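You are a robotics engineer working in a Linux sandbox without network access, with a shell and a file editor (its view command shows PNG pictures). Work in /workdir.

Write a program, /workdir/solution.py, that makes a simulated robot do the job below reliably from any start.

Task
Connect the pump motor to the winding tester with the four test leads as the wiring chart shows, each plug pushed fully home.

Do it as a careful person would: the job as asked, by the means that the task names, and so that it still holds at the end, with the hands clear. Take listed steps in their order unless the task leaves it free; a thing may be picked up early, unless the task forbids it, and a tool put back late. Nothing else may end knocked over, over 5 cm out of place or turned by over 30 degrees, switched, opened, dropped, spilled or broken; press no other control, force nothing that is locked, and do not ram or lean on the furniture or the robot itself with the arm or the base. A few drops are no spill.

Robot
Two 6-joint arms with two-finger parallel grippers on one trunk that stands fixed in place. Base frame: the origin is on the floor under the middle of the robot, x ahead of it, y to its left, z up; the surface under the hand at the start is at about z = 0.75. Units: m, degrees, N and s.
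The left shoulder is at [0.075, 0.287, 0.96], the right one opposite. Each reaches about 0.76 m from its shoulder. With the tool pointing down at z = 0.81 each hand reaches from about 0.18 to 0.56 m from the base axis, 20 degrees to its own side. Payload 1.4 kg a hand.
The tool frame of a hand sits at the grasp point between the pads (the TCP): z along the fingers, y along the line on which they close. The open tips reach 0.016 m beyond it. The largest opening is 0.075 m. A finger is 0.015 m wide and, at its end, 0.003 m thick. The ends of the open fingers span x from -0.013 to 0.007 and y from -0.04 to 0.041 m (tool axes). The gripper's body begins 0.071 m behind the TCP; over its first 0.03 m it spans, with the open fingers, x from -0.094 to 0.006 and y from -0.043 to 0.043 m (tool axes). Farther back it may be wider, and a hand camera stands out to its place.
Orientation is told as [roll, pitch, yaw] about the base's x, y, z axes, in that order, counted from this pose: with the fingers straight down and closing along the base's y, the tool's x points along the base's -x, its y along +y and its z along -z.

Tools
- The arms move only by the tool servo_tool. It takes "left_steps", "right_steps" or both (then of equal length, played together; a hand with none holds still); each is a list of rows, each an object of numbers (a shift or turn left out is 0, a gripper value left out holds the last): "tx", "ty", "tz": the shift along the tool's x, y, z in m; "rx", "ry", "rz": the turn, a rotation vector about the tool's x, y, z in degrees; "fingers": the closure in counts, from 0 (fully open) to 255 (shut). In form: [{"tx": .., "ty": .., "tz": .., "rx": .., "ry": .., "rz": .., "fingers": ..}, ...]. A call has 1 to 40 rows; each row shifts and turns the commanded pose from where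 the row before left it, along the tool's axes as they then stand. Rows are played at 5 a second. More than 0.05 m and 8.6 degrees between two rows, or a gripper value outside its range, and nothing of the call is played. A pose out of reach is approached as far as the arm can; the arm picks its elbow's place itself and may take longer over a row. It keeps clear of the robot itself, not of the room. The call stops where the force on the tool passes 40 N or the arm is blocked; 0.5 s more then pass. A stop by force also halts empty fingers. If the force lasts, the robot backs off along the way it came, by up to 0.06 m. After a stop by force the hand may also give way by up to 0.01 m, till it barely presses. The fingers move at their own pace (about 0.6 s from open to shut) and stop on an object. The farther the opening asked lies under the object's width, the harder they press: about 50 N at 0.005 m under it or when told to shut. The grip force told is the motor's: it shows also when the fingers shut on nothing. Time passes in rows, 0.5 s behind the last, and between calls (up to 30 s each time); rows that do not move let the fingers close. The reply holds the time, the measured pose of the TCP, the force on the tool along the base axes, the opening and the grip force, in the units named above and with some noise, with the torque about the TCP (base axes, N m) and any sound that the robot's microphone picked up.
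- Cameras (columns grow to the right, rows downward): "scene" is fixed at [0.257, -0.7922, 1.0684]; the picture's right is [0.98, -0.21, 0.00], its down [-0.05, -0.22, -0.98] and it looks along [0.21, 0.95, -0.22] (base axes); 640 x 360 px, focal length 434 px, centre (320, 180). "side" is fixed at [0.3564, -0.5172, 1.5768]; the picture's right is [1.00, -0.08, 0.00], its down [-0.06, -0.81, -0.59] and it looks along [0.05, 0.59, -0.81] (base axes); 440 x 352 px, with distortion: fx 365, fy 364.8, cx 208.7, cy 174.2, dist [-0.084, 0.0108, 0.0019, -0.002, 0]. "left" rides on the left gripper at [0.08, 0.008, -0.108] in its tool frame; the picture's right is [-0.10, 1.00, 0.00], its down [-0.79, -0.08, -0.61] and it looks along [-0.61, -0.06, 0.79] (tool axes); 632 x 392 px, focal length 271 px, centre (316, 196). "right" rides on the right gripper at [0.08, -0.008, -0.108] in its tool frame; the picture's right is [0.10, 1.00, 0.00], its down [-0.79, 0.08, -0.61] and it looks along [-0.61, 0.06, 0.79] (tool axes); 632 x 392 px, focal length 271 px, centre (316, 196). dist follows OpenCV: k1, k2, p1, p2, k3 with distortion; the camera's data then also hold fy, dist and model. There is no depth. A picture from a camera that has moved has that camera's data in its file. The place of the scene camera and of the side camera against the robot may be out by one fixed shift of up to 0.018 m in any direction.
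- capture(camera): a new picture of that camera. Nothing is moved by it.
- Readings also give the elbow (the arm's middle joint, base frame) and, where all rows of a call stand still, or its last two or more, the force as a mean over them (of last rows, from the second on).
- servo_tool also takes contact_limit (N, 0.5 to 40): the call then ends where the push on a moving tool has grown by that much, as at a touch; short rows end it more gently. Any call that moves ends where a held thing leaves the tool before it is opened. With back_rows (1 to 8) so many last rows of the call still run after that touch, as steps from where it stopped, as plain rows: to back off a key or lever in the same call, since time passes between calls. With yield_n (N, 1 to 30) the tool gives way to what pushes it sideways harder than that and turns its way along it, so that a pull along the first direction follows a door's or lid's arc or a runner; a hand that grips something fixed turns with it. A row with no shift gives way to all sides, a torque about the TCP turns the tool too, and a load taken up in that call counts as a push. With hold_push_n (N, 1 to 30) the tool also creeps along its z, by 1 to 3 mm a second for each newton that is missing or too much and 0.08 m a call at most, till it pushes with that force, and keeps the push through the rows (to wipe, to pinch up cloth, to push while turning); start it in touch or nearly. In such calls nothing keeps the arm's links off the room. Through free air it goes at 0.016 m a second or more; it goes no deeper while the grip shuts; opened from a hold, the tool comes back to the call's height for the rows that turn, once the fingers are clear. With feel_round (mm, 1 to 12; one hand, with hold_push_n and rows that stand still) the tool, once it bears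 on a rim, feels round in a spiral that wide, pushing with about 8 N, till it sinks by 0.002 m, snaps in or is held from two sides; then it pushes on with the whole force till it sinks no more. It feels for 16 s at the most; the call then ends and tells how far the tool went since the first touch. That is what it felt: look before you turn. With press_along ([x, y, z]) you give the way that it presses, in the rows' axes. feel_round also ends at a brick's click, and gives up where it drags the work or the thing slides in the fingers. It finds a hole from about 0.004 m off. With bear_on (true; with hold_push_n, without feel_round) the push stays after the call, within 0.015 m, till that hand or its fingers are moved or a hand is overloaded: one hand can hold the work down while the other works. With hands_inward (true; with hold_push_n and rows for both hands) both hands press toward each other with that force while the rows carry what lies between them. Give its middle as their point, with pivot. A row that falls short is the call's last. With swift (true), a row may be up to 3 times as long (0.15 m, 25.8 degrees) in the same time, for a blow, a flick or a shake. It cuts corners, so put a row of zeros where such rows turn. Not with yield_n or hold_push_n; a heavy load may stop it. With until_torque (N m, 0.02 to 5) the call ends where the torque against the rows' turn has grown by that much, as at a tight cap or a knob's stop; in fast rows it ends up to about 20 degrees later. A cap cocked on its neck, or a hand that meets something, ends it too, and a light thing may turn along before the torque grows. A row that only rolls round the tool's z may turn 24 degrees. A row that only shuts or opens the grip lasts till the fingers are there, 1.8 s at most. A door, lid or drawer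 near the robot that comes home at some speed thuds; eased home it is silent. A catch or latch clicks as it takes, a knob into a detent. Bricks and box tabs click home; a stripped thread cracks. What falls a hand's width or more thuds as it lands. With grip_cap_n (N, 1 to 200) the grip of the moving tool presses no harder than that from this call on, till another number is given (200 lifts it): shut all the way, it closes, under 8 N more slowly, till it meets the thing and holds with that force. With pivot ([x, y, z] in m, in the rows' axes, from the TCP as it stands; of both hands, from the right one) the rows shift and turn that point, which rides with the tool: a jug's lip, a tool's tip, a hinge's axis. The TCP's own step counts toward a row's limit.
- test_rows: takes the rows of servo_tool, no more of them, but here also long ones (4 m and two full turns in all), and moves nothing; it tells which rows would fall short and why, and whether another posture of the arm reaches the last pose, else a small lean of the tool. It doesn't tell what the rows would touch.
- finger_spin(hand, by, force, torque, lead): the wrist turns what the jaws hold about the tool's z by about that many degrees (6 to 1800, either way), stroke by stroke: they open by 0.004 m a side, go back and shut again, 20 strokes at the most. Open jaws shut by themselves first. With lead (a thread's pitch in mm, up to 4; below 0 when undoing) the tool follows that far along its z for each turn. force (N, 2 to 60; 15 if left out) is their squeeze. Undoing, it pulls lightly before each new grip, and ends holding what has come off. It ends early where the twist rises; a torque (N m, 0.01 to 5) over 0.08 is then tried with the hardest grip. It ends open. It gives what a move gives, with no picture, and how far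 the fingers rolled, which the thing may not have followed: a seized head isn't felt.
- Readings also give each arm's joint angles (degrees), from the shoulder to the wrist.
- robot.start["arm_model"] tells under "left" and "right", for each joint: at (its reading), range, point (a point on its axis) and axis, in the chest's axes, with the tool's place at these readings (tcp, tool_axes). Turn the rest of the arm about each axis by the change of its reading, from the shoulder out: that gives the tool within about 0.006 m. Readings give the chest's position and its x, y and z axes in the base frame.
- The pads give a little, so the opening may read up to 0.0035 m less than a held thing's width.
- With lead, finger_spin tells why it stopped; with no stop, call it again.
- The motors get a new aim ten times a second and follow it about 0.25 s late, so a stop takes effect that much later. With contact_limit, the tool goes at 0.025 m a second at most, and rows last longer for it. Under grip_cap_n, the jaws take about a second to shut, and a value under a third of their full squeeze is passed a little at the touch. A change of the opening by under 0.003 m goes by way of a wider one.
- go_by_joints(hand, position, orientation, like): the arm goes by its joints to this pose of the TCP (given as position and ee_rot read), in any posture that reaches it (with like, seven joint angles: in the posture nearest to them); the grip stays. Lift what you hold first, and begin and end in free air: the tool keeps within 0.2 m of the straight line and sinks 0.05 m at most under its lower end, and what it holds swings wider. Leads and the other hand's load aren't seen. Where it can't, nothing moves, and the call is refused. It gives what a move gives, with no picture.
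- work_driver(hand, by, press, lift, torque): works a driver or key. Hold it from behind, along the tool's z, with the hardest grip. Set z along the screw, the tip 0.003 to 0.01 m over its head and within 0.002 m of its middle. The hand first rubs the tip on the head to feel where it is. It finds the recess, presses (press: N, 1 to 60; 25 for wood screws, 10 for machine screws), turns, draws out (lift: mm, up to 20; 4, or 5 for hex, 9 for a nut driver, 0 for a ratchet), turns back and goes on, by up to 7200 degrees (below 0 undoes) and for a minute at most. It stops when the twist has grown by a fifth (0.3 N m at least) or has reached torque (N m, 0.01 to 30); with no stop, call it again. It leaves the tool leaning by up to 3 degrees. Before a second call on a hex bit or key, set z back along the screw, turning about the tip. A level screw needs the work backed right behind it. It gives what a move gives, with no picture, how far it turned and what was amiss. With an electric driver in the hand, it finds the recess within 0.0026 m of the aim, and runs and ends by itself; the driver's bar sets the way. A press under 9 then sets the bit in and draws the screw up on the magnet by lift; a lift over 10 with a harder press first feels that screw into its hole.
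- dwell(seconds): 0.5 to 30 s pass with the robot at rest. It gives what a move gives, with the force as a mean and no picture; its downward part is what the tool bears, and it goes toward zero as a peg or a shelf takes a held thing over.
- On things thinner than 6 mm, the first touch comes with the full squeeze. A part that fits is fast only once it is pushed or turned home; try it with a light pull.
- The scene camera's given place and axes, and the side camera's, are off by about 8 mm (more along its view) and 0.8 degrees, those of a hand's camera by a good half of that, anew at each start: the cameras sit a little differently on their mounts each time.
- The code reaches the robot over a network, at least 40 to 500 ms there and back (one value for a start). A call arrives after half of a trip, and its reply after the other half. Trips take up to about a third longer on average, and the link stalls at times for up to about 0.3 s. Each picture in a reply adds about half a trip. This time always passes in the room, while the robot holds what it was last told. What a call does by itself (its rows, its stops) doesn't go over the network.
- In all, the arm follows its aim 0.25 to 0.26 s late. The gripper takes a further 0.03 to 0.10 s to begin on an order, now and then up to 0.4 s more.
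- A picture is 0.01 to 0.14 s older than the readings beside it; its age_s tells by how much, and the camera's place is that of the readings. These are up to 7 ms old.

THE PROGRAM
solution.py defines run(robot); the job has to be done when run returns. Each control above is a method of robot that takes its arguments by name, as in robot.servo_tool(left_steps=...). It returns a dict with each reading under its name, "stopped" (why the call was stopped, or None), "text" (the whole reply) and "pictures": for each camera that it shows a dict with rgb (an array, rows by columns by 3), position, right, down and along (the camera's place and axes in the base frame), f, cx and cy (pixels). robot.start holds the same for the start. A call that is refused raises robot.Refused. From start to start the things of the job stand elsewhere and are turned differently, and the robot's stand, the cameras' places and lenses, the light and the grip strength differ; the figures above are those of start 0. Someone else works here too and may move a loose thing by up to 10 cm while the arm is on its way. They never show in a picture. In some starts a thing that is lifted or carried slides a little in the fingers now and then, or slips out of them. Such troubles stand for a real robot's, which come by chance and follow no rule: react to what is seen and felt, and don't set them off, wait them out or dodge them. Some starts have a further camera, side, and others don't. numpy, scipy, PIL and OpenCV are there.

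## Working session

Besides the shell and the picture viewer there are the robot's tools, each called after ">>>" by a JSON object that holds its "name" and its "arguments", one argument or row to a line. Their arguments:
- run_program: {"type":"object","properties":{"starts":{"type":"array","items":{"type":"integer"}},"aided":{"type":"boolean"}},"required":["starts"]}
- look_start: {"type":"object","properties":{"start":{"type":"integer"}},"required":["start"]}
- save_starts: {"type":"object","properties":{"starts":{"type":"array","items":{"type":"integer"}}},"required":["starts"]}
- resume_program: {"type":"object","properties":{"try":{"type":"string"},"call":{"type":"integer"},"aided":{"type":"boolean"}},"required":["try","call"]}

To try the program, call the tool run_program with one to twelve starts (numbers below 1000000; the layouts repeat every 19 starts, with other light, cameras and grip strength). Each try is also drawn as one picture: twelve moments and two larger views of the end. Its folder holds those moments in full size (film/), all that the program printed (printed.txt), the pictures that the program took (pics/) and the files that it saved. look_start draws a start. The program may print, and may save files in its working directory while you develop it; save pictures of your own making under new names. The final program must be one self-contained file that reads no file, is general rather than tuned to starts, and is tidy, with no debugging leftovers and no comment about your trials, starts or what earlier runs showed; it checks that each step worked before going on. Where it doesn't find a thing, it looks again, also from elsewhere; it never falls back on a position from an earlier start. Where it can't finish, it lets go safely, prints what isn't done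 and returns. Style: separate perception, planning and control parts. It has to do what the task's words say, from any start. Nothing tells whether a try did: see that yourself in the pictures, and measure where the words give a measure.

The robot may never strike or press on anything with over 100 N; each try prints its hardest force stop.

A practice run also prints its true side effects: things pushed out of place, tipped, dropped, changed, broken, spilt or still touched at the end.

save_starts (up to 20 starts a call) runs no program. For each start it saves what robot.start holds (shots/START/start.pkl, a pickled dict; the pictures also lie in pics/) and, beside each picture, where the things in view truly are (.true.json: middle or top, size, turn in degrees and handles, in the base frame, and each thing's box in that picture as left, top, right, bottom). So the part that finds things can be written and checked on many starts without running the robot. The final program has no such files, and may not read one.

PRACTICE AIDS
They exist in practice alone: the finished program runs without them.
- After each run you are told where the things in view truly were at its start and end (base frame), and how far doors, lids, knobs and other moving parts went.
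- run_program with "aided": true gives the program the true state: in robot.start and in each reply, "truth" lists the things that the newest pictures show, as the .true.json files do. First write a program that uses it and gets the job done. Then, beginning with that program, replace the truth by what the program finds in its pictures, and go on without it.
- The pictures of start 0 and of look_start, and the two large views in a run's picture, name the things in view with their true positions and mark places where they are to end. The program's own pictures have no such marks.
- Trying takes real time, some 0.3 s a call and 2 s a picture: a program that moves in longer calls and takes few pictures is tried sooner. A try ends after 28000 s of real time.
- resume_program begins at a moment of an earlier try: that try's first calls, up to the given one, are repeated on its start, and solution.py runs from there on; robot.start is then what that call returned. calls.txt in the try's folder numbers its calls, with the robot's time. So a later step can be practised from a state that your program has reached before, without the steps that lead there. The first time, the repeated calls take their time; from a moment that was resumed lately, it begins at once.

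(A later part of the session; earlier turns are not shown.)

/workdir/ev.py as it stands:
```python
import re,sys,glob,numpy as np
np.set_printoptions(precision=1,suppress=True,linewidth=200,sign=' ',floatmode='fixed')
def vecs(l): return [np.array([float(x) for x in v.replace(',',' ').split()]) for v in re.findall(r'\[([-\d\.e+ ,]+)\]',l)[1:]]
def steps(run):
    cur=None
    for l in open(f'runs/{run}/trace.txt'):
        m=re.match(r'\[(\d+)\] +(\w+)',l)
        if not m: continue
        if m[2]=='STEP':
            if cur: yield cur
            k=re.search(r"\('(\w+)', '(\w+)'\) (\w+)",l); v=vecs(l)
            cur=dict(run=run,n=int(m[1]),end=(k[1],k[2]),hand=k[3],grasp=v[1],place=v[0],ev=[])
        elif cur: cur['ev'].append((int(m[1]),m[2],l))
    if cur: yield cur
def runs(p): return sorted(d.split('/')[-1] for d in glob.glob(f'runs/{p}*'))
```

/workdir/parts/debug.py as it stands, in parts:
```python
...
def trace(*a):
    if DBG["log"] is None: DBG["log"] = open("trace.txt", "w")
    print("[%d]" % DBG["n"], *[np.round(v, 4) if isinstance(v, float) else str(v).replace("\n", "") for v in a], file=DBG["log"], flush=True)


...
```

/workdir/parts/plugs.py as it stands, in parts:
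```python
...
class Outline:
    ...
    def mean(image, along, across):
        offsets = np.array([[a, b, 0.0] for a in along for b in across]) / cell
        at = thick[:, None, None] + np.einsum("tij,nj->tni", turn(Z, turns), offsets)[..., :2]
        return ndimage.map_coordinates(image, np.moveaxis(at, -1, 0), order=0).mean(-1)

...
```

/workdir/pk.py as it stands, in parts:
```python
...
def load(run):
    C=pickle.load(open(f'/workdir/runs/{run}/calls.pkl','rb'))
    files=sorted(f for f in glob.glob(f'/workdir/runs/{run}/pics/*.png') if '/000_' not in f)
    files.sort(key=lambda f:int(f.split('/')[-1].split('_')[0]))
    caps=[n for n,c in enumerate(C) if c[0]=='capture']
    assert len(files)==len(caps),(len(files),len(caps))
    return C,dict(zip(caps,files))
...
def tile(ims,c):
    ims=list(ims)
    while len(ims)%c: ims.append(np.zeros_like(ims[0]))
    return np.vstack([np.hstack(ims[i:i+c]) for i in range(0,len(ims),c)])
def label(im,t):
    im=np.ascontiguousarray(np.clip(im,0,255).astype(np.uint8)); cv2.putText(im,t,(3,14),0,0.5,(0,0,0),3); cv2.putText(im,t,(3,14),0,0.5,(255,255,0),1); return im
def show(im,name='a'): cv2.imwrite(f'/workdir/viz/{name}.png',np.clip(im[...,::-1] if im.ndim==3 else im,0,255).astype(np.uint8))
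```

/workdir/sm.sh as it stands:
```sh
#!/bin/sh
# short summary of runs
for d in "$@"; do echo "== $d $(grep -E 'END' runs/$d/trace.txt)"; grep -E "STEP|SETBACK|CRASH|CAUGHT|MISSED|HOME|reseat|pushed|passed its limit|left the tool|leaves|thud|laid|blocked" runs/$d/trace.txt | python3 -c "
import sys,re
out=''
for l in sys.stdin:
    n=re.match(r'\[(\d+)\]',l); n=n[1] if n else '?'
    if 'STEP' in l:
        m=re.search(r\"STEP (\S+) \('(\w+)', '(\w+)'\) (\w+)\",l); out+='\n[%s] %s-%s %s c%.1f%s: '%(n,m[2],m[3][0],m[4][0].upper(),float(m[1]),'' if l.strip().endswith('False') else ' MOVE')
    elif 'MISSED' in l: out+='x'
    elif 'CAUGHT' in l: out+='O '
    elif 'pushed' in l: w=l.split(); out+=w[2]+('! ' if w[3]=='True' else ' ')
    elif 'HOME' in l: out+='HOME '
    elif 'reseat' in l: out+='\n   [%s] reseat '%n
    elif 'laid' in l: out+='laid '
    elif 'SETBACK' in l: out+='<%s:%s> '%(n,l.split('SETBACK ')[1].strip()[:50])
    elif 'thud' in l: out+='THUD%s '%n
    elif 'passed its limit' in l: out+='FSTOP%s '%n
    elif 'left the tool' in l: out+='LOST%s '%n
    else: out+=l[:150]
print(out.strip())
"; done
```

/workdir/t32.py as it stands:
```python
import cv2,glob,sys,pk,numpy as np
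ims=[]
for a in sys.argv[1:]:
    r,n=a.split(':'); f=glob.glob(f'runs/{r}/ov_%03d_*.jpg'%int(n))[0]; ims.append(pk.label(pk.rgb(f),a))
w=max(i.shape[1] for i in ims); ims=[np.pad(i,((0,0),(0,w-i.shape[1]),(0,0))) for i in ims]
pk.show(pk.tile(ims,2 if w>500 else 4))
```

```bash
cd /workdir && cp solution.py sol_013.py && ./sm.sh 013_start11{2,3,4,5,6,7,8} 013_start123 | tr '\n' ' ' | sed 's/==/\n==/g; s/\[[0-9]*\] //g; s/O 17! HOME/✓/g; s/11 //g; s/O 17 23! HOME/✓✓/g' | cut -c1-700; ./sm.sh 013_start119 013_start120 013_start121 013_start122
```

```text
== 013_start112 END 1216.8413 65.7247 red-m L c3.0: ✓✓  red-t L c3.6: ✓  yellow-m L c0.5: x✓  yellow-t R c2.0: x✓  blue-t R c1.0: ✓  blue-m R c0.6: THUD232 <232:the hand was stopped on its way>  blue-m R c5.1: ✓  green-t R c0.9: ✓  green-m R c0.0: ✓ 
== 013_start113 END 1181.7512 75.9095 red-m L c1.5: ✓  red-t L c3.0: ✓  yellow-m L c0.0: ✓  yellow-t L c3.4: ✓  blue-t R c0.0: ✓  blue-m R c1.8: ✓  green-t R c1.6: <240:a finger came down on something>  green-t R c6.6: <249:a finger came down on something>  green-t R c3.8 MOVE: laid  green-m R c2.1: ✓  green-t L c11.6 MOVE: laid  green-t R c3.3: ✓ 
== 013_start114 END 1187.8637 66.9271 red-m L c2.6: ✓  red-t L c0.0: ✓  yellow-m L c0.0: ✓  yellow-t L c3.3: ✓  blue-t R c0.0: ✓  blue-m R c7.8 MOVE: laid  blue-m L c0.7: ✓  green-t L c0.7: ✓  green-m R c4.0 MOVE: laid  green-m L c0.4: ✓ 
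== 013_start115 END 1141.4653 65.9608 red-m R c2.5: ✓  red-t L c0.0: ✓  yellow-m L c0.0: ✓  yellow-t L c0.3: ✓  blue-t R c1.3: ✓  blue-m R c0.9: ✓  green-t R c0.0: ✓  green-m R c0.5: ✓ 
== 013_start116 END 1104.2688 62.5455 red-m L c0.4: x✓  red-t L c0.0: ✓  yellow-m L c0.0: ✓  yellow-t L c4.2 MOVE: laid  yellow-t L c5.1: ✓  blue-t R c0.0: ✓✓  blue-m R c0.2: ✓  green-t R c0.0: ✓  green-m R c1.9: ✓ 
== 013_start117 END 1203.6034 67.5232 red-m R c5.9 MOVE: laid  red-m R c0.4: ✓  red-t R c0.9: ✓✓  yellow-m R c0.2: ✓  yellow-t L c1.3: ✓  blue-t R c0.0: xx✓  blue-m R c4.2 MOVE: laid  blue-m L c3.1: ✓✓  green-t R c1.3: ✓  green-m R c7.2 MOVE: laid  green-m R c0.7: ✓ 
== 013_start118 END 1262.0596 70.2605 red-m R c3.1: ✓  red-t L c3.8: ✓  yellow-m L c0.4: ✓  yellow-t R c2.6: ✓✓  blue-t R c0.0: ✓✓  blue-m R c0.0: ✓  green-t R c0.0: ✓  green-m R c2.5: xxxO 17 23 28 xx✓ 
== 013_start123 END 1312.9046 73.3791 red-m L c0.0: x✓✓  red-t L c1.5: ✓  yellow-m L c0.1: x✓  yellow-t L c1.3: ✓  blue-t R c0.7: <204:the plug has slid in the fingers> laid  blue-t R c1.0: ✓  blue-m L c1.6: ✓✓  green-t R c0.3: ✓  green-m R c7.6 MOVE: laid  green-m L c4.5 MOVE: laid  green-m L c0.1: ✓ 
== 013_start119 [415] END 1549.4324 93.4585
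[23] red-m L c3.0: 11 O 17! HOME 
[59] red-t L c3.0: 11 O 17! HOME 
[93] yellow-m L c6.8 MOVE: laid 
[108] yellow-m L c2.5: 11 O 17 23 28! HOME 
[145] yellow-t L c3.0: <148:the plug has been moved> 
[152] yellow-t L c6.8 MOVE: LOST162 laid 
[168] yellow-t L c4.3: <171:the plug has been moved> 
[175] blue-t R c0.5: 11 O 17! HOME 
[211] blue-m L c7.2 MOVE: laid 
[229] blue-m L c0.2: 11 O 17! HOME 
[262] green-t L c1.7: 11 O 17! HOME 
[297] green-m L c5.3: <311:the plug has slid in the fingers> <313:the hand fell short> laid 
[323] yellow-t L c6.3: <326:the plug has been moved> 
[330] yellow-t L c8.3: <333:the plug has been moved> 
[337] yellow-t L c9.1 MOVE: laid 
[355] yellow-t L c4.6: 11 O 17! HOME 
[390] green-m L c9.4 MOVE: <396:a finger came down on something>
== 013_start120 [666] END 2533.4513 144.6421
[23] red-m L c3.2: 11 x11 O 17 23! HOME 
[70] red-t L c1.5: 11 O 17! HOME 
[106] yellow-m R c4.6: <122:the plug has slid in the fingers> laid 
[131] yellow-m R c1.4: <139:the grip is not on the plug> 
[144] yellow-m R c3.4: <151:the grip is not on the plug> 
[156] yellow-t R c5.3: 11 x11 x11 x11 x11 x11 x11 x11 x11 x<263:the pin does not find its hole> laid 
[272] yellow-t R c1.0: 11 x11 O 17 23 [306]   servo ['right'] 3  t 430.6 [([0.4941, -0.2173, 0.8432], [-5.6, -1.6, 8.5], 0.0137)] stopped in row 3 (right hand): the arm was blocked; the co28 <315:the plug has not snapped home> 
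   [321] reseat 11 17! HOME 
[339] blue-t R c0.0: 11 O 17! HOME 
[375] blue-m R c0.0: 11 O 17! HOME 
[410] green-t R c0.0: 11 x11 O 17! HOME 
[456] green-m R c0.0: 11 O 17! HOME 
[490] yellow-m R c7.2: 11 x11 x11 x11 x11 x<558:the plug has slid in the fingers> laid 
[568] yellow-m R c6.8 MOVE: laid 
[584] yellow-m L c5.0 MOVE: <587:the plug has been moved> 
[591] yellow-m R c10.3 MOVE: <594:a pose is out of reach> 
[598] yellow-m L c11.9 MOVE: laid 
[615] yellow-m L c4.8: <622:the grip is not on the plug> 
[627] yellow-m L c6.6: 11 O 17 23 28! HOME
== 013_start121 [384] END 1241.4939 85.5509
[23] red-m L c0.4: 11 O 17! HOME 
[57] red-t L c3.0: <75:the plug has slid in the fingers> laid 
[84] red-t R c2.0: 11 O 17! HOME 
[117] yellow-m L c0.0: 11 O 17 23! HOME 
[153] yellow-t L c2.5: 11 x11 O 17! HOME 
[199] blue-t R c0.0: 11 O 17! HOME 
[233] blue-m R c6.5 MOVE: laid 
[249] blue-m L c0.2: 11 x11 x11 x11 x11 x11 O 17! HOME 
[336] green-t R c5.7: 11 O 17! HOME
== 013_start122 [574] END 2558.8479 176.9943
[23] red-m L c0.9: 11 x11 O 17 23 28 <69:the plug has not snapped home> 
   [75] reseat 11! 17 23 FSTOP82 28 HOME 
[94] red-t L c2.9: 11 O 17! HOME 
[131] yellow-m L c4.8: <134:the plug is not where it was> 
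[138] yellow-m L c6.8: <141:the plug is not where it was> 
[145] yellow-m L c7.3 MOVE: laid 
[162] yellow-t R c3.0: 11 x11 x11 x11 O 17! HOME 
[226] blue-t R c0.0: 11 O 17! HOME 
[261] blue-m R c0.1: 11 O 17! HOME 
[296] green-t R c0.0: 11 O 17! HOME 
[331] green-m R c2.2: 11 O 17! HOME 
[378] yellow-m R c5.2: 11 x11 x<418:the plug has slid in the fingers> <420:the hand fell short> laid 
[428] yellow-m R c8.4 MOVE: laid 
[450] yellow-m L c10.1 MOVE: <453:the plug has been moved> 
[457] yellow-m R c11.4 MOVE: <460:the plug has been moved> 
[470] yellow-m L c14.2 MOVE: <473:the plug has been moved> 
[483] yellow-m R c15.4 MOVE: <486:the plug has been moved> 
[496] yellow-m L c18.1 MOVE: <499:the plug is not where it was> 
[503] yellow-m R c19.5 MOVE: <506:the plug has been moved> 
[510] yellow-m L c22.2 MOVE: <520:the hand fell short> <521:the hand fell short> laid 
[531] yellow-m L c2.4: 11 O 17 23! HOME
```

```bash
cd /workdir && awk -F'[][]' '$2>=108 && $2<=146' runs/013_start119/trace.txt | grep -vE "anchor|loose" | cut -c1-260; grep -o "('y', (0.55[0-9]*, 0.1[89][0-9]*, 0.8[0-9]*), [-0-9.]*, [0-9]*)" runs/013_start119/trace.txt | uniq | tail; grep -n "('y', (0.55[0-9]*, 0.1[89][0-9]*, 0.8" runs/013_start119/trace.txt | cut -c1-14 | tr '\n' ' '
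```

```text
[108]   capture right []
[108] STEP 2.5411 ('yellow', 'motor') left [0.4068 0.0685 0.7564] -68.1808 [ 33.   0. -16.] False
[109]   servo ['right'] 7  t 157.0 [([0.2911, -0.3326, 0.9955], [1.5, 0.1, 0.5], 0.0749)]  
[110]   servo ['left'] 14  t 160.4 [([0.3965, 0.1019, 0.8028], [-0.3, -0.8, 0.6], 0.0302)]  
[111]   capture left []
[111] hover [-1.663  -1.1687  0.43  ] 4.077
[112]   servo ['left'] 1  t 161.4 [([0.397, 0.0993, 0.7867], [-1.3, -0.6, 0.9], 0.0302)]  
[113]   servo ['left'] 5 {'contact_limit': 14} t 163.0 [([0.3965, 0.0985, 0.7684], [-1.5, 2.6, 10.0], 0.0302)]  
[113] touch [-0.3476 -1.0909 -0.6102]
[114]   servo ['left'] 1  t 164.2 [([0.393, 0.0973, 0.7692], [-0.5, 2.5, 10.2], 0.0137)]  
[115]   servo ['left'] 5  t 165.8 [([0.3926, 0.0981, 0.8136], [0.3, 0.2, -1.1], 0.0137)]  
[116]   servo ['left'] 22  t 171.6 [([0.4938, 0.1924, 0.8604], [-0.7, 0.3, 0.6], 0.0137)]  
[117]   servo ['right'] 21  t 176.9 [([0.4676, 0.0763, 0.8523], [-1.8, -2.4, 1.8], 0.0025)]  
[118]   servo ['left'] 3  t 178.2 [([0.5457, 0.1933, 0.8521], [-1.8, 0.0, 0.2], 0.0137)]  
[119]   capture left [('y', (0.405, 0.184, 0.762), 168.0, 64), ('y', (0.55, 0.188, 0.844), 148.0, 5)]
[120]   capture right [('y', (0.407, 0.185, 0.76), 155.0, 68)]
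[120] locate 0.0137 tip [-2.8528 -2.2966 22.4356] dir [-0.0031 -0.0025 -1.    ] seen [0.9809 0.9976 0.2961 1.    ] moved [ 0.4002  3.0645  1.3321 -8.3832  3.5602  1.4619]
[120] hold [0.4002 3.0645 1.3321] 0.9976
[121]   servo ['left'] 1  t 180.0 [([0.5488, 0.1953, 0.837], [-1.2, 0.5, -0.1], 0.0137)]  
[122]   capture left [('y', (0.407, 0.186, 0.76), 151.0, 71), ('y', (0.553, 0.19, 0.829), 148.0, 5)]
[123]   capture right []
[123] locate 0.0137 tip [ 0.0965 -0.4185  7.6039] dir [-0.0005 -0.0059 -1.    ] seen [0.9732 0.9908 0.2976 0.9971] moved [ 0.0727  0.0417 -0.3232 -4.6323  5.0236  0.4328]
[123] hold [0.4729 3.1063 1.009 ] 0.9908
[124]   servo ['left'] 1  t 181.7 [([0.5489, 0.1962, 0.8318], [-0.4, 0.2, -0.2], 0.0137)]  
[125]   servo ['left'] 1  t 182.5 [([0.5484, 0.1951, 0.8316], [-0.5, 0.9, 1.1], 0.0137)]  
[126]   servo ['left'] 1  t 183.3 [([0.5484, 0.1951, 0.8315], [0.5, -0.1, 0.6], 0.0137)]  
[126] ready [0. 0.] [-0.3782 -0.4877  2.0957]
[127]   servo ['left'] 2  t 184.3 [([0.5498, 0.1951, 0.8262], [-2.9, 0.9, 4.2], 0.0137)]  
[127] dipped [ 1.3646 -0.0292 -3.1494]
[128]   servo ['left'] 5  t 185.9 [([0.547, 0.1951, 0.8192], [-1.0, 0.5, 10.7], 0.0137)]  
[128] pushed 11 False [-2.6203  0.042  -7.0339] [ 0.042   0.9794 -0.09  ] [-1.24, 0.31, 10.21]
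[129]   capture left [('y', (0.408, 0.185, 0.759), 151.0, 76), ('y', (0.554, 0.19, 0.815), 148.0, 6)]
[130]   capture right [('y', (0.554, 0.19, 0.814), 148.0, 6)]
[130] locate 0.0137 tip [ 0.7486  0.1437 -7.0575] dir [-0.011  -0.0059 -0.9999] seen [0.9707 0.4577 0.3055 0.6942] moved [-0.0555  0.9063  0.1721 -6.269   0.0011 -0.1935]
[130] CAUGHT [ 0.7486  0.1437 -7.0575]
[131]   servo ['left'] 3  t 188.0 [([0.5449, 0.1958, 0.8123], [-4.8, 0.6, 21.6], 0.0137)]  
[131] pushed 17 False [-2.1429  0.7565 -6.715 ] [0.2648 0.5458 0.3241] [-4.84, 0.58, 20.49]
[132]   servo ['left'] 3  t 189.2 [([0.5402, 0.1983, 0.8033], [-5.4, 0.7, 25.4], 0.0137)]  
[132] pushed 23 False [-4.5085  2.6477 -8.8841] [0.3876 1.1173 0.3029] [-4.9, -0.03, 26.17]
[133]   servo ['left'] 3  t 190.4 [([0.5403, 0.199, 0.7993], [-7.3, 1.1, 34.8], 0.0137)]  ['heard: snap']
[133] pushed 28 True [-0.0324  0.765  -3.7719] [-0.1491 -0.1407  0.4313] [-7.86, 0.41, 35.57]
[134]   servo ['left'] 8  t 192.6 [([0.551, 0.1945, 0.8171], [-1.5, 0.6, 0.2], 0.0137)]  
[134] eased [ 2.4805 -0.6847  0.8725] [-2.01, 0.5, 0.0]
[135]   capture left [('y', (0.408, 0.185, 0.759), 157.0, 72), ('y', (0.555, 0.19, 0.809), 148.0, 9)]
[136]   capture right []
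[136] locate 0.0137 tip [  0.9863   0.2678 -14.0873] dir [-0.0044 -0.0036 -1.    ] seen [0.9733 0.869  0.3388 0.7708] moved [-0.0477  2.8166  1.4747 -9.6702 -0.2815  0.2667]
[137]   servo ['left'] 1  t 194.5 [([0.5511, 0.1945, 0.8169], [0.4, -1.0, -0.7], 0.0238)]  
[138]   servo ['left'] 3  t 195.7 [([0.5165, 0.1951, 0.8184], [0.7, 1.2, -0.8], 0.0238)]  
[139]   servo ['left'] 4  t 197.1 [([0.4786, 0.1932, 0.8603], [2.5, -0.4, -0.7], 0.0238)]  
[140]   capture right [('y', (0.408, 0.185, 0.759), 160.0, 71), ('y', (0.552, 0.191, 0.811), 151.0, 2)]
[140] seat ('yellow', 'motor') [-0.5212 -0.3215  0.7764] [-0.0315 -0.008  -0.9995] 1.0 0.8704
[140] HOME ('yellow', 'motor')
[141]   servo ['left'] 11  t 200.3 [([0.2784, 0.3377, 0.9976], [0.4, -1.1, -1.6], 0.0238)]  
[142]   servo ['right'] 21  t 205.1 [([0.2917, -0.334, 0.9929], [-2.1, 0.6, -0.3], 0.0025)]  
[143]   servo ['left', 'right'] 7  t 207.1 [([0.3135, 0.1383, 0.9692], [-0.2, 0.1, 0.3], 0.0749), ([0.3164, -0.1225, 0.9674], [-1.8, -1.5, -1.7], 0.0749)]  
[144]   capture left []
[145]   capture right []
[145] STEP 3.0 ('yellow', 'tester') left [0.4454 0.2145 0.7563] 45.6134 [33.  0.  0.] False
[146]   servo ['right'] 7  t 210.9 [([0.2907, -0.3319, 0.9956], [1.7, 0.4, 0.4], 0.0749)]  
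('y', (0.553, 0.19, 0.829), 148.0, 5)
('y', (0.554, 0.19, 0.815), 148.0, 6)
('y', (0.554, 0.19, 0.814), 148.0, 6)
('y', (0.555, 0.19, 0.809), 148.0, 9)
('y', (0.552, 0.191, 0.811), 151.0, 2)
('y', (0.552, 0.191, 0.811), 152.0, 2)
('y', (0.552, 0.191, 0.811), 166.0, 1)
('y', (0.552, 0.191, 0.811), 168.0, 1)
('y', (0.552, 0.19, 0.811), 170.0, 1)
('y', (0.552, 0.19, 0.811), 171.0, 1)
226:[119]   ca 233:[122]   ca 247:[129]   ca 249:[130]   ca 261:[135]   ca 269:[140]   ca 317:[167]   ca 595:[322]   ca 643:[354]   ca 659:[366]   ca 690:[380]   ca 
```

```bash
cd /workdir && python3 t32.py 013_start119:120 013_start119:129 013_start119:135 013_start119:139; ls runs/013_start119/ov_1[1-4]*
```

```text
runs/013_start119/ov_120_11.jpg
runs/013_start119/ov_123_12.jpg
runs/013_start119/ov_130_13.jpg
runs/013_start119/ov_136_14.jpg
runs/013_start119/ov_140_15.jpgTraceback (most recent call last):
  File "/workdir/t32.py", line 4, in <module>
    r,n=a.split(':'); f=glob.glob(f'runs/{r}/ov_%03d_*.jpg'%int(n))[0]; ims.append(pk.label(pk.rgb(f),a))
                        ~~~~~~~~~~~~~~~~~~~~~~~~~~~~~~~~~~~~~~~~~~~^^^
IndexError: list index out of range
```

```bash
cd /workdir && python3 t32.py 013_start119:123 013_start119:130 013_start119:136 013_start119:140 
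```

```text
(no output)
```

View /workdir/viz/a.png

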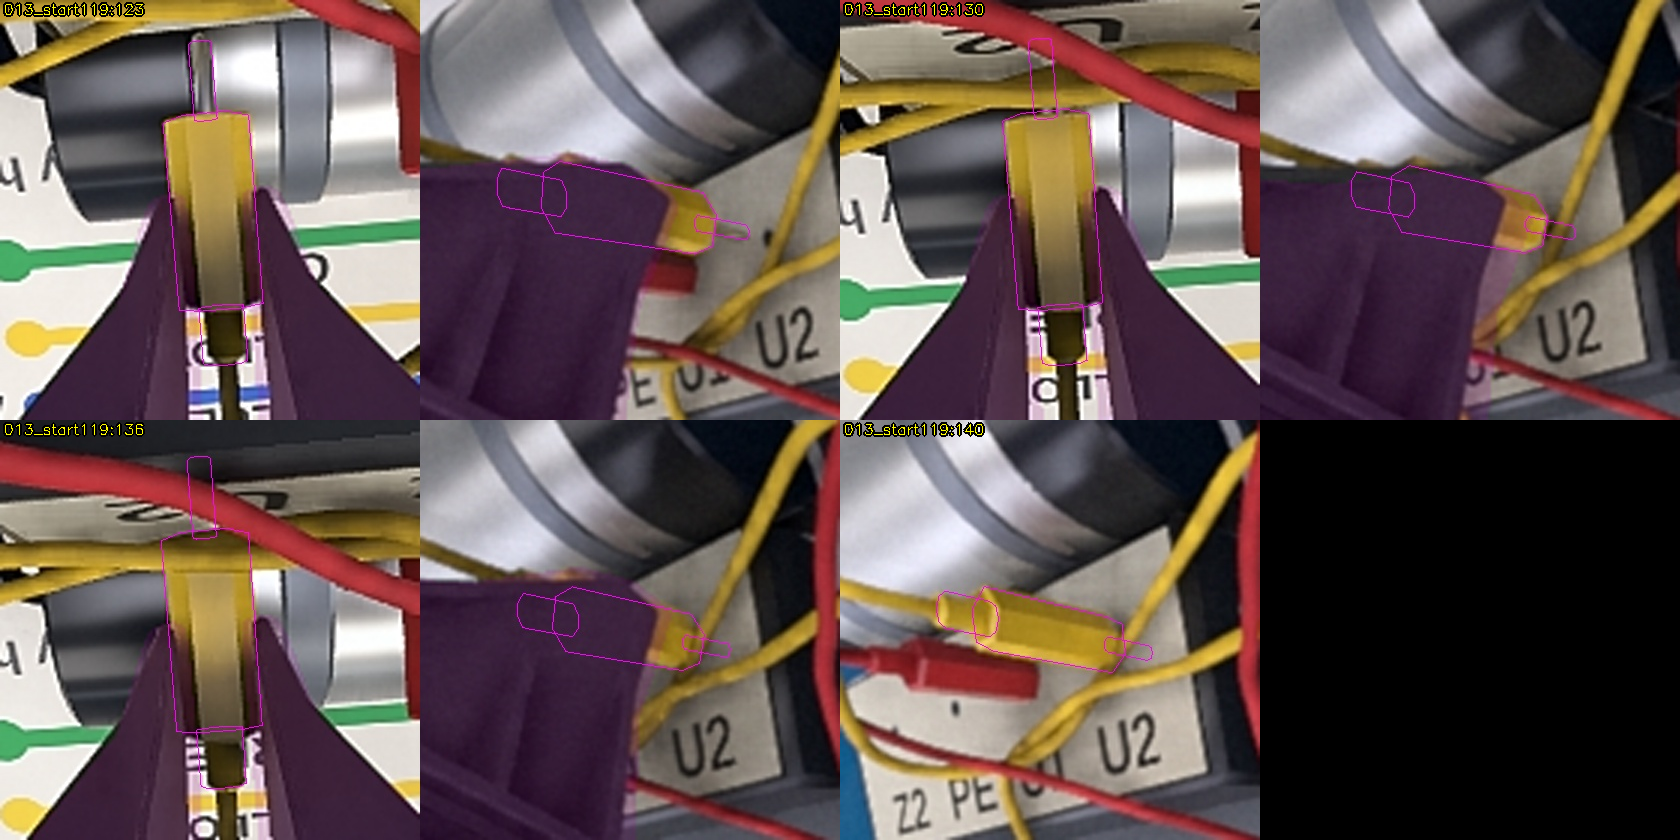

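```bash
cd /workdir && cat > t46.py <<'EOF'
"""montage of overlays nearest at or after given calls"""
import cv2,glob,sys,pk,numpy as np
ims=[]
for a in sys.argv[2:]:
    r,n=a.split(':'); r=glob.glob(f'runs/{sys.argv[1]}_start{r}')[0]
    fs=sorted((int(f.split('ov_')[1].split('_')[0]),f) for f in glob.glob(r+'/ov_*.jpg')); k,f=[x for x in fs if x[0]>=int(n)][0]; ims.append(pk.label(pk.rgb(f),f"{r.split('start')[1]}:{k}"))
w=max(i.shape[1] for i in ims); ims=[np.pad(i,((0,0),(0,w-i.shape[1]),(0,0))) for i in ims]
im=pk.tile(ims,3 if w>500 else 5); pk.show(cv2.resize(im,None,fx=0.75,fy=0.75,interpolation=cv2.INTER_AREA))
EOF
cat > t47.py <<'EOF'
"""attempts at holes"""
from ev import *
for r in runs(sys.argv[1]):
    for s in steps(r):
        E=s['ev']; L=[]
        for i,e in enumerate(E):
            if e[1] in('CAUGHT','MISSED'):
                back=E[:i][::-1]; g=lambda k,j=0:vecs([x for x in back if x[1]==k][j][2])
                rd=g('ready'); T=[x[2] for x in back if x[1]=='capture' and f"('{s['end'][0][0]}', (0.5" in x[2] or x[1]=='capture' and f"('{s['end'][0][0]}', (0.49" in x[2]]
                t=re.findall(r"\('%s', \((0.[45]\d*, [-\d.]+, 0.8\d*)\), [-\d.]+, (\d+)"%s['end'][0][0],T[0]) if T else ''
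                L.append(f"   {e[0]} {e[1][0]} aim{rd[0]} astray{rd[1]} tip{vecs(e[2])[0]} hold{g('hold')[0]} ag{np.round(100*g('locate')[2][[1,3]]).astype(int)} {t}".replace('[ ','[').replace('  ',' '))
        if len(L)>int(sys.argv[2]): print(r[-3:],s['end'],s['hand'],s['grasp']); print('\n'.join(L))
EOF
python3 t47.py 013 2
```

```text
117 ('blue', 'tester') right [ 33.0   0.0   0.0]
  203 M aim[0.0 0.0] astray[0.7 0.7 2.1] tip[4.4 1.0 0.0] hold[0.3 0.4 0.3] ag[ 99 100] [('0.564, -0.129, 0.83', '2')]
  213 M aim[-0.2 -0.2] astray[0.4 -0.1 5.0] tip[2.0 -1.3 -0.1] hold[0.5 -0.8 0.0] ag[ 99 100] [('0.561, -0.13, 0.829', '2')]
  224 C aim[-0.8 0.2] astray[0.5 -0.1 4.8] tip[0.6 0.2 -7.4] hold[0.4 -0.9 0.0] ag[ 99 100] [('0.559, -0.13, 0.822', '0')]
118 ('green', 'motor') right [ 30.0 -10.0 -16.0]
  289 M aim[0.0 0.0] astray[-0.2 -0.0 1.7] tip[2.4 -0.0 -0.6] hold[-0.1 0.6 1.7] ag[95 90] [('0.553, 0.07, 0.821', '5')]
  300 M aim[0.5 0.0] astray[-0.4 -0.5 2.7] tip[2.2 -1.1 -0.6] hold[0.1 0.5 1.7] ag[95 89] [('0.553, 0.069, 0.821', '5'), ('0.559, -0.31, 0.816', '0')]
  311 M aim[0.5 0.8] astray[0.3 0.1 4.9] tip[4.7 -0.4 -2.0] hold[0.0 0.8 1.6] ag[96 88] [('0.554, 0.072, 0.822', '6')]
  322 C aim[-1.0 0.8] astray[0.6 -0.2 3.7] tip[0.9 0.3 -2.1] hold[0.1 0.7 1.6] ag[97 89] [('0.551, 0.073, 0.822', '5')]
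  328 M aim[-1.0 0.8] astray[0.6 -0.2 3.7] tip[3.9 1.5 -1.7] hold[0.1 0.7 1.6] ag[97 88] [('0.553, 0.074, 0.822', '6')]
  337 M aim[1.2 -0.8] astray[0.3 -0.3 5.5] tip[2.1 -2.1 -1.8] hold[0.1 0.8 1.6] ag[96 89] [('0.552, 0.071, 0.821', '5')]
  348 C aim[-1.2 -0.8] astray[0.5 0.0 2.9] tip[-1.7 -0.8 -7.8] hold[0.2 0.8 1.5] ag[96 88] [('0.55, 0.07, 0.814', '4')]
120 ('yellow', 'tester') right [ 30.0  10.0  16.0]
  179 M aim[0.0 0.0] astray[-0.2 0.6 3.6] tip[4.0 0.2 -1.2] hold[0.1 4.2 0.8] ag[99 94] [('0.514, -0.22, 0.828', '16')]
  189 M aim[0.2 -0.5] astray[0.2 0.2 3.9] tip[5.5 -0.0 -3.3] hold[0.0 4.6 0.8] ag[99 96] [('0.515, -0.22, 0.825', '15')]
  198 M aim[-0.8 -0.5] astray[0.4 0.0 3.5] tip[3.5 -0.1 -1.3] hold[-0.1 3.9 1.0] ag[99 94] [('0.513, -0.22, 0.828', '14')]
  207 M aim[1.0 0.8] astray[-0.1 -0.1 3.6] tip[5.4 -0.0 -3.8] hold[0.0 3.7 1.0] ag[100  95] [('0.515, -0.22, 0.825', '14')]
  218 M aim[-1.5 0.2] astray[-0.4 -0.1 2.9] tip[1.2 2.0 -0.1] hold[-0.1 3.7 1.0] ag[100  93] [('0.511, -0.218, 0.829', '13')]
  229 M aim[0.5 -1.5] astray[0.2 0.4 4.9] tip[4.7 -0.1 -3.3] hold[-0.2 3.8 1.1] ag[100  94] [('0.514, -0.22, 0.826', '14')]
  240 M aim[-0.8 1.5] astray[0.6 0.2 2.7] tip[3.7 3.0 0.1] hold[0.0 2.9 1.4] ag[100  95] [('0.513, -0.217, 0.829', '11')]
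  251 M aim[-1.0 -1.5] astray[-0.2 -0.3 3.5] tip[4.1 -0.1 -3.3] hold[0.1 3.2 1.2] ag[99 94] [('0.514, -0.22, 0.826', '12')]
  260 M aim[1.8 0.0] astray[0.1 -0.3 3.8] tip[3.7 0.1 -6.6] hold[0.1 2.5 1.3] ag[99 94] [('0.513, -0.22, 0.822', '10')]
120 ('yellow', 'motor') right [ 30.0   0.0   0.0]
  511 M aim[0.0 0.0] astray[-0.1 -0.2 3.9] tip[6.5 2.0 -0.9] hold[1.2 -1.2 -2.0] ag[ 94 100] [('0.508, 0.041, 0.822', '5')]
  522 M aim[0.2 0.5] astray[-0.3 -0.6 4.4] tip[3.0 3.3 -0.7] hold[1.5 0.9 -3.3] ag[94 93] [('0.508, 0.043, 0.822', '4')]
  531 M aim[0.8 0.8] astray[-0.3 -0.0 3.5] tip[4.7 3.6 -0.4] hold[1.4 2.8 -3.2] ag[95 97] [('0.511, 0.044, 0.822', '4')]
  541 M aim[0.8 -1.0] astray[-0.3 -0.1 4.1] tip[6.2 1.0 -0.4] hold[1.3 4.6 -3.3] ag[ 98 100] [('0.514, 0.041, 0.822', '3')]
  552 M aim[-1.2 0.5] astray[0.3 -1.1 3.5] tip[-0.5 1.6 -0.4] hold[1.2 6.0 -3.3] ag[96 92] [('0.513, 0.042, 0.822', '3')]
121 ('blue', 'motor') left [ 30.0   0.0   0.0]
  270 M aim[0.0 0.0] astray[-0.2 0.2 1.3] tip[2.4 1.6 -0.6] hold[-0.5 2.2 -0.7] ag[100  73] [('0.555, 0.262, 0.821', '2')]
  281 M aim[0.5 -0.5] astray[0.1 -0.1 2.9] tip[3.6 -0.3 -0.5] hold[-0.6 1.8 -0.6] ag[99 69] [('0.557, 0.26, 0.822', '2')]
  292 M aim[-0.8 -0.5] astray[0.7 -0.1 3.5] tip[1.2 -1.3 -1.1] hold[-0.6 1.8 -0.5] ag[100  73] [('0.553, 0.259, 0.821', '1')]
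  303 M aim[0.5 1.0] astray[0.1 -0.3 2.8] tip[1.2 0.7 -1.0] hold[-0.5 1.7 -0.7] ag[100  75] [('0.553, 0.261, 0.821', '1')]
  314 M aim[-1.2 0.5] astray[-0.5 -0.3 2.9] tip[-3.1 -1.6 -3.7] hold[-0.6 2.2 -0.6] ag[99 78] [('0.552, 0.26, 0.817', '1')]
  323 C aim[-0.5 1.5] astray[-0.2 -0.1 4.3] tip[-1.8 0.5 -7.4] hold[-0.6 2.1 -0.6] ag[99 67] [('0.552, 0.26, 0.813', '0')]
122 ('yellow', 'tester') right [ 33.0   0.0   0.0]
  182 M aim[0.0 0.0] astray[0.2 0.3 3.8] tip[0.2 -0.2 -1.5] hold[0.3 -2.1 -0.5] ag[100  96] [('0.509, -0.22, 0.829', '3')]
  193 M aim[-0.5 -0.5] astray[0.1 1.1 4.1] tip[4.0 -0.7 -0.6] hold[0.1 -2.0 -0.8] ag[100  98] [('0.513, -0.221, 0.83', '4')]
  202 M aim[0.0 -0.8] astray[0.2 -0.0 4.5] tip[6.4 -0.4 -0.9] hold[0.1 -2.1 -0.8] ag[100  94] [('0.515, -0.22, 0.83', '3')]
  213 C aim[-1.0 -0.5] astray[0.3 -0.5 3.8] tip[-1.1 0.0 -8.6] hold[0.0 -2.1 -0.8] ag[100 100] [('0.508, -0.22, 0.821', '3')]
```

```bash
cd /workdir && cat > t48.py <<'EOF'
from ev import *
rows=[]
for r in runs(sys.argv[1]):
    for s in steps(r):
        E=s['ev']
        for i,e in enumerate(E):
            if e[1] in('CAUGHT','MISSED'):
                if i and E[i-1][1]!='locate' or [x for x in E[:i] if x[1]=='pushed'][-1][2].split()[2]!='11': continue
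                back=E[:i][::-1]; g=lambda k,j=0:vecs([x for x in back if x[1]==k][j][2])
                rd=g('ready'); rows.append(np.r_[e[1]=='CAUGHT',s['hand']=='left',sum(x[1]=='ready' for x in back),rd[0]+rd[1][:2],rd[1][2],g('dipped')[0],vecs(e[2])[0],g('hold')[0],g('pushed')[0]])
a=np.array(rows); print(len(a))
print('cols: caught left try land(2) z | dipped(3) | tip(3) | hold(3) | pushed(3)')
for c in (1,0):
    for l in (1,0):
        b=a[(a[:,0]==c)&(a[:,1]==l)&(a[:,2]==1)]; print(c,l,len(b),'\n mean',b[:,3:].mean(0),'\n sd  ',b[:,3:].std(0))
print(np.sort(a[a[:,0]==1,11])); print(np.sort(a[a[:,0]==0,11]))
print(a[(a[:,0]==0)&(a[:,2]==1)][:,1:15])
EOF
python3 t48.py 013; python3 t46.py 013 120:168 120:179 120:260 120:502 120:511 120:552 118:322 118:328 122:60 122:69 120:306 120:650
```

```text
135
cols: caught left try land(2) z | dipped(3) | tip(3) | hold(3) | pushed(3)
1 1 39 
 mean [-0.0  0.1  2.1  0.6 -0.1 -2.6 -0.1 -0.0 -8.0  0.2  0.4  0.5 -3.0  0.0 -9.5] 
 sd   [ 0.4  0.5  1.1  0.6  0.5  1.0  0.9  0.5  2.0  0.2  1.8  1.3  0.8  0.7  2.0]
1 0 41 
 mean [ 0.1  0.0  2.4  0.4 -0.1 -2.7 -0.1 -0.1 -8.1  0.1  0.6  0.2 -3.1 -0.2 -9.5] 
 sd   [ 0.6  0.5  1.0  0.5  0.5  1.1  0.8  0.5  1.3  0.3  1.3  1.3  0.8  0.8  1.7]
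0 1 8 
 mean [ 0.2  0.0  2.3  1.1  0.0 -1.6  2.1  0.4 -0.8  0.1  0.1 -0.5 -2.2  0.5 -4.8] 
 sd   [ 0.2  0.4  1.0  0.9  0.7  0.4  1.3  0.9  0.6  0.3  1.4  1.7  0.6  0.5  0.5]
0 0 9 
 mean [-0.1  0.0  2.8  1.8  0.4 -1.7  3.0  0.6 -1.5  0.3  0.2  0.1 -2.0 -0.1 -4.8] 
 sd   [ 0.4  0.4  0.8  1.1  0.8  0.4  2.6  1.2  1.7  0.4  1.7  1.2  0.7  1.1  1.5]
[-10.8 -10.8 -10.5 -10.5 -10.1  -9.9  -9.9  -9.9  -9.8  -9.7  -9.6  -9.6  -9.5  -9.4  -9.3  -9.3  -9.2  -9.2  -9.2  -9.2  -9.2  -9.1  -9.1  -9.1  -9.1  -9.0  -9.0  -8.9  -8.9  -8.9  -8.8  -8.8  -8.8
  -8.8  -8.8  -8.7  -8.7  -8.7  -8.7  -8.7  -8.6  -8.6  -8.6  -8.5  -8.5  -8.4  -8.3  -8.3  -8.3  -8.1  -8.1  -8.0  -7.9  -7.9  -7.9  -7.9  -7.9  -7.9  -7.8  -7.8  -7.7  -7.7  -7.6  -7.6  -7.5  -7.4
  -7.4  -7.4  -7.3  -7.3  -7.3  -7.3  -7.2  -7.2  -7.2  -7.1  -7.1  -7.0  -6.9  -6.8  -6.8  -6.6  -6.6  -6.4  -6.4  -6.1  -6.0  -5.9  -5.9  -4.2  -2.9  -2.8  -2.3  -2.1  -2.0]
[-6.6 -5.9 -3.8 -3.7 -3.3 -3.3 -3.3 -2.0 -1.8 -1.7 -1.6 -1.5 -1.3 -1.3 -1.2 -1.2 -1.1 -1.1 -1.0 -1.0 -0.9 -0.9 -0.7 -0.7 -0.7 -0.6 -0.6 -0.6 -0.6 -0.5 -0.4 -0.4 -0.4 -0.3 -0.2 -0.1 -0.1  0.0  0.1
  0.2]
[[ 1.0  1.0  0.4  0.6  1.5  1.8  0.5 -1.3  2.7  0.3  0.2  0.4  1.1  0.0]
 [ 0.0  1.0 -0.0 -0.2  2.6  0.3  1.0 -1.8 -2.1  3.2 -5.9 -0.2 -0.8 -1.3]
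 [ 1.0  1.0  0.2 -0.1  4.3  0.2  0.6 -2.1  0.7  0.5 -1.1 -0.1  0.3  1.2]
 [ 0.0  1.0  0.7  0.7  2.1  2.4 -0.1 -1.7  4.4  1.0  0.0  0.3  0.4  0.3]
 [ 0.0  1.0 -0.2 -0.0  1.7  1.9  0.1 -1.1  2.4 -0.0 -0.6 -0.1  0.6  1.7]
 [ 1.0  1.0 -0.2  0.7  1.7  1.1 -0.3 -1.7  1.1 -0.0 -1.0  0.0 -1.0 -1.7]
 [ 0.0  1.0 -0.2  0.6  3.6  3.2 -0.1 -1.2  4.0  0.2 -1.2  0.1  4.2  0.8]
 [ 0.0  1.0  0.2  0.2  3.4  3.7  0.5 -1.5  5.6 -0.0 -1.2  0.4  0.1  1.3]
 [ 0.0  1.0 -0.9 -0.5  2.1  1.7 -0.5 -2.1  1.2 -1.0 -1.6  0.0  1.1  0.7]
 [ 0.0  1.0 -0.1 -0.2  3.9  1.5  1.1 -2.3  6.5  2.0 -0.9  1.2 -1.2 -2.0]
 [ 1.0  1.0  0.4 -0.3  2.7  0.3 -0.3 -2.1  3.0  0.0 -1.7 -0.3  0.5  0.2]
 [ 1.0  1.0 -0.2  0.2  1.3  2.2 -0.7 -1.4  2.4  1.6 -0.6 -0.5  2.2 -0.7]
 [ 1.0  1.0  0.3  0.2  1.5  2.5 -1.3 -0.7  4.9 -1.2 -0.3  0.1 -3.0 -4.3]
 [ 0.0  1.0  0.2  0.3  3.8  0.3 -0.5 -2.4  0.2 -0.2 -1.5  0.3 -2.1 -0.5]
 [ 0.0  1.0 -0.3 -0.4  1.9  1.8  1.8 -1.3  4.7  0.5 -0.2  0.5 -0.8 -0.2]
 [ 1.0  1.0  0.2 -0.7  1.9  0.5  1.0 -1.5  1.5  1.5 -0.7  0.4 -0.2  0.8]
 [ 1.0  1.0  0.1 -0.2  3.2  0.6  0.6 -2.0  0.8  0.7 -1.3  0.6  0.6  0.4]]
```

View /workdir/viz/a.png

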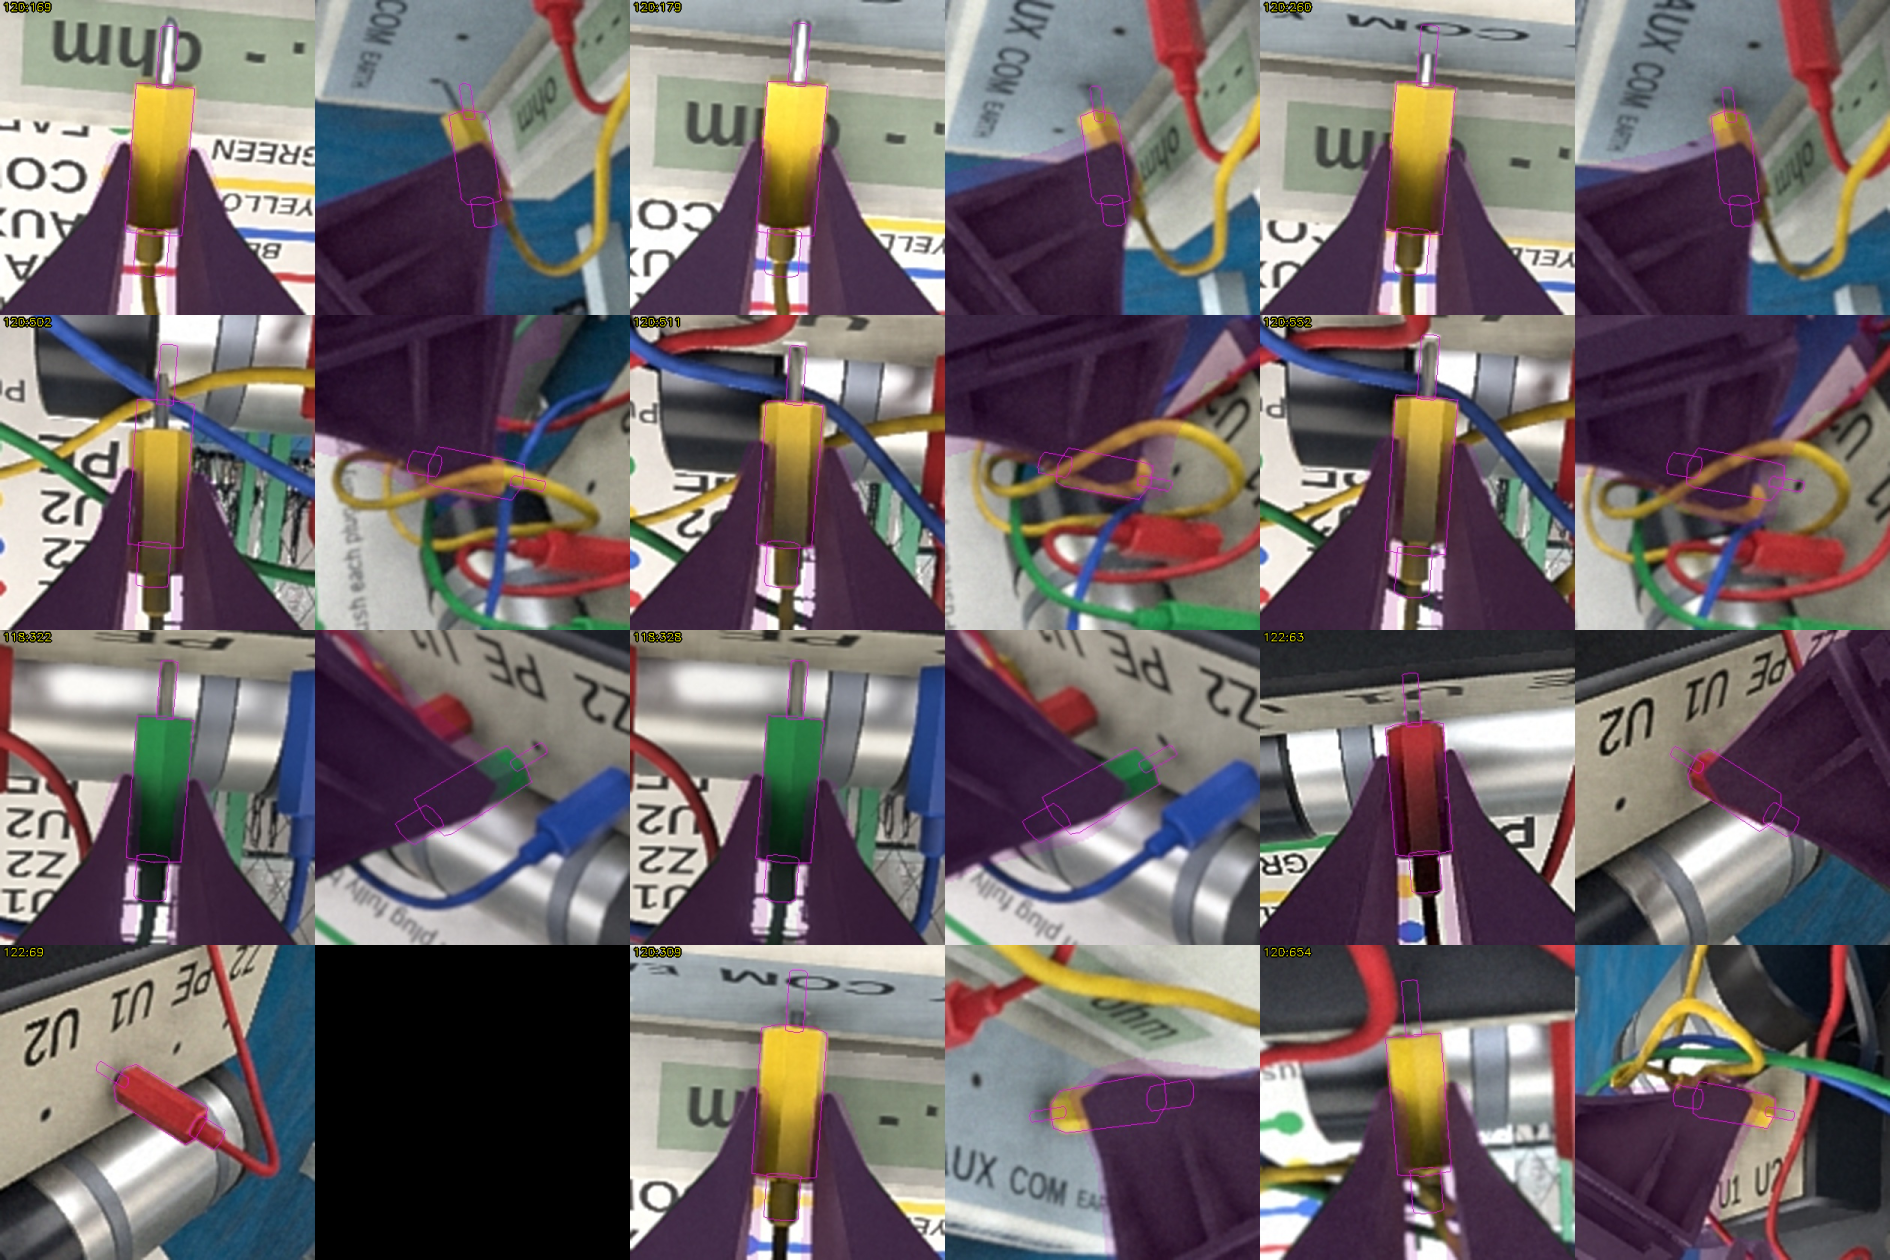

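```bash
cd /workdir && ls runs/013_start112/film | tr '\n' ' '; cat > t49.py <<'EOF'
from ev import *
import pickle
for r in runs(sys.argv[1]):
    C=pickle.load(open(f'runs/{r}/calls.pkl','rb')); T=[t for t in C[0][2]['truth'] if t['name'].endswith('plug')]
    first={}; o=''
    L=open(f'runs/{r}/trace.txt').read().split('\n')
    for s in steps(r):
        c=s['end'][0]
        if c in first: continue
        first[c]=1
        loose=[l for l in L if l.startswith(f"[{s['n']}] loose {c}")]
        P=[(vecs(l)[0],float(l.split(']')[2].split()[0])) for l in loose]
        if len(P)!=2: o+=f' {c}:?'; continue
        P.sort(key=lambda p:np.linalg.norm(p[0]-s['place'])); (a,t),(b,_)=P
        right=np.sin(np.radians(t))*(b-a)[0]-np.cos(np.radians(t))*(b-a)[1]>0
        o+=f" {c}({t:.0f}):{'natural' if right==(s['end'][1]=='motor') else 'SWAPPED'}"
    print(r[-3:],o)
EOF
python3 t49.py 013
```

```text
00_0s.png 01_23s.png 02_47s.png 03_75s.png 04_99s.png 05_126s.png 06_158s.png 07_200s.png 08_248s.png 09_334s.png 10_414s.png 11_509s.png 112  red(-112):SWAPPED yellow(-119):natural blue(63):natural green(73):natural
113  red(-122):natural yellow(-100):SWAPPED blue(85):natural green(123):SWAPPED
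114  red(-73):natural yellow(-89):SWAPPED blue(96):SWAPPED green(57):SWAPPED
115  red(-64):natural yellow(-89):SWAPPED blue(87):natural green(100):natural
116  red(-91):SWAPPED yellow(-97):SWAPPED blue(97):natural green(104):SWAPPED
117  red:? yellow(-66):SWAPPED blue(107):SWAPPED green(78):SWAPPED
118  red(-88):SWAPPED yellow(-94):SWAPPED blue(90):natural green(103):SWAPPED
119  red(-99):SWAPPED yellow(-141):natural blue(87):natural green(79):SWAPPED
120  red(-109):SWAPPED yellow:? blue(85):natural green(88):natural
121  red(-88):natural yellow(-95):SWAPPED blue(101):natural green(115):SWAPPED
122  red(-105):natural yellow:? blue(100):SWAPPED green(69):SWAPPED
123  red(-96):natural yellow(-92):SWAPPED blue(96):SWAPPED green(111):SWAPPED
```

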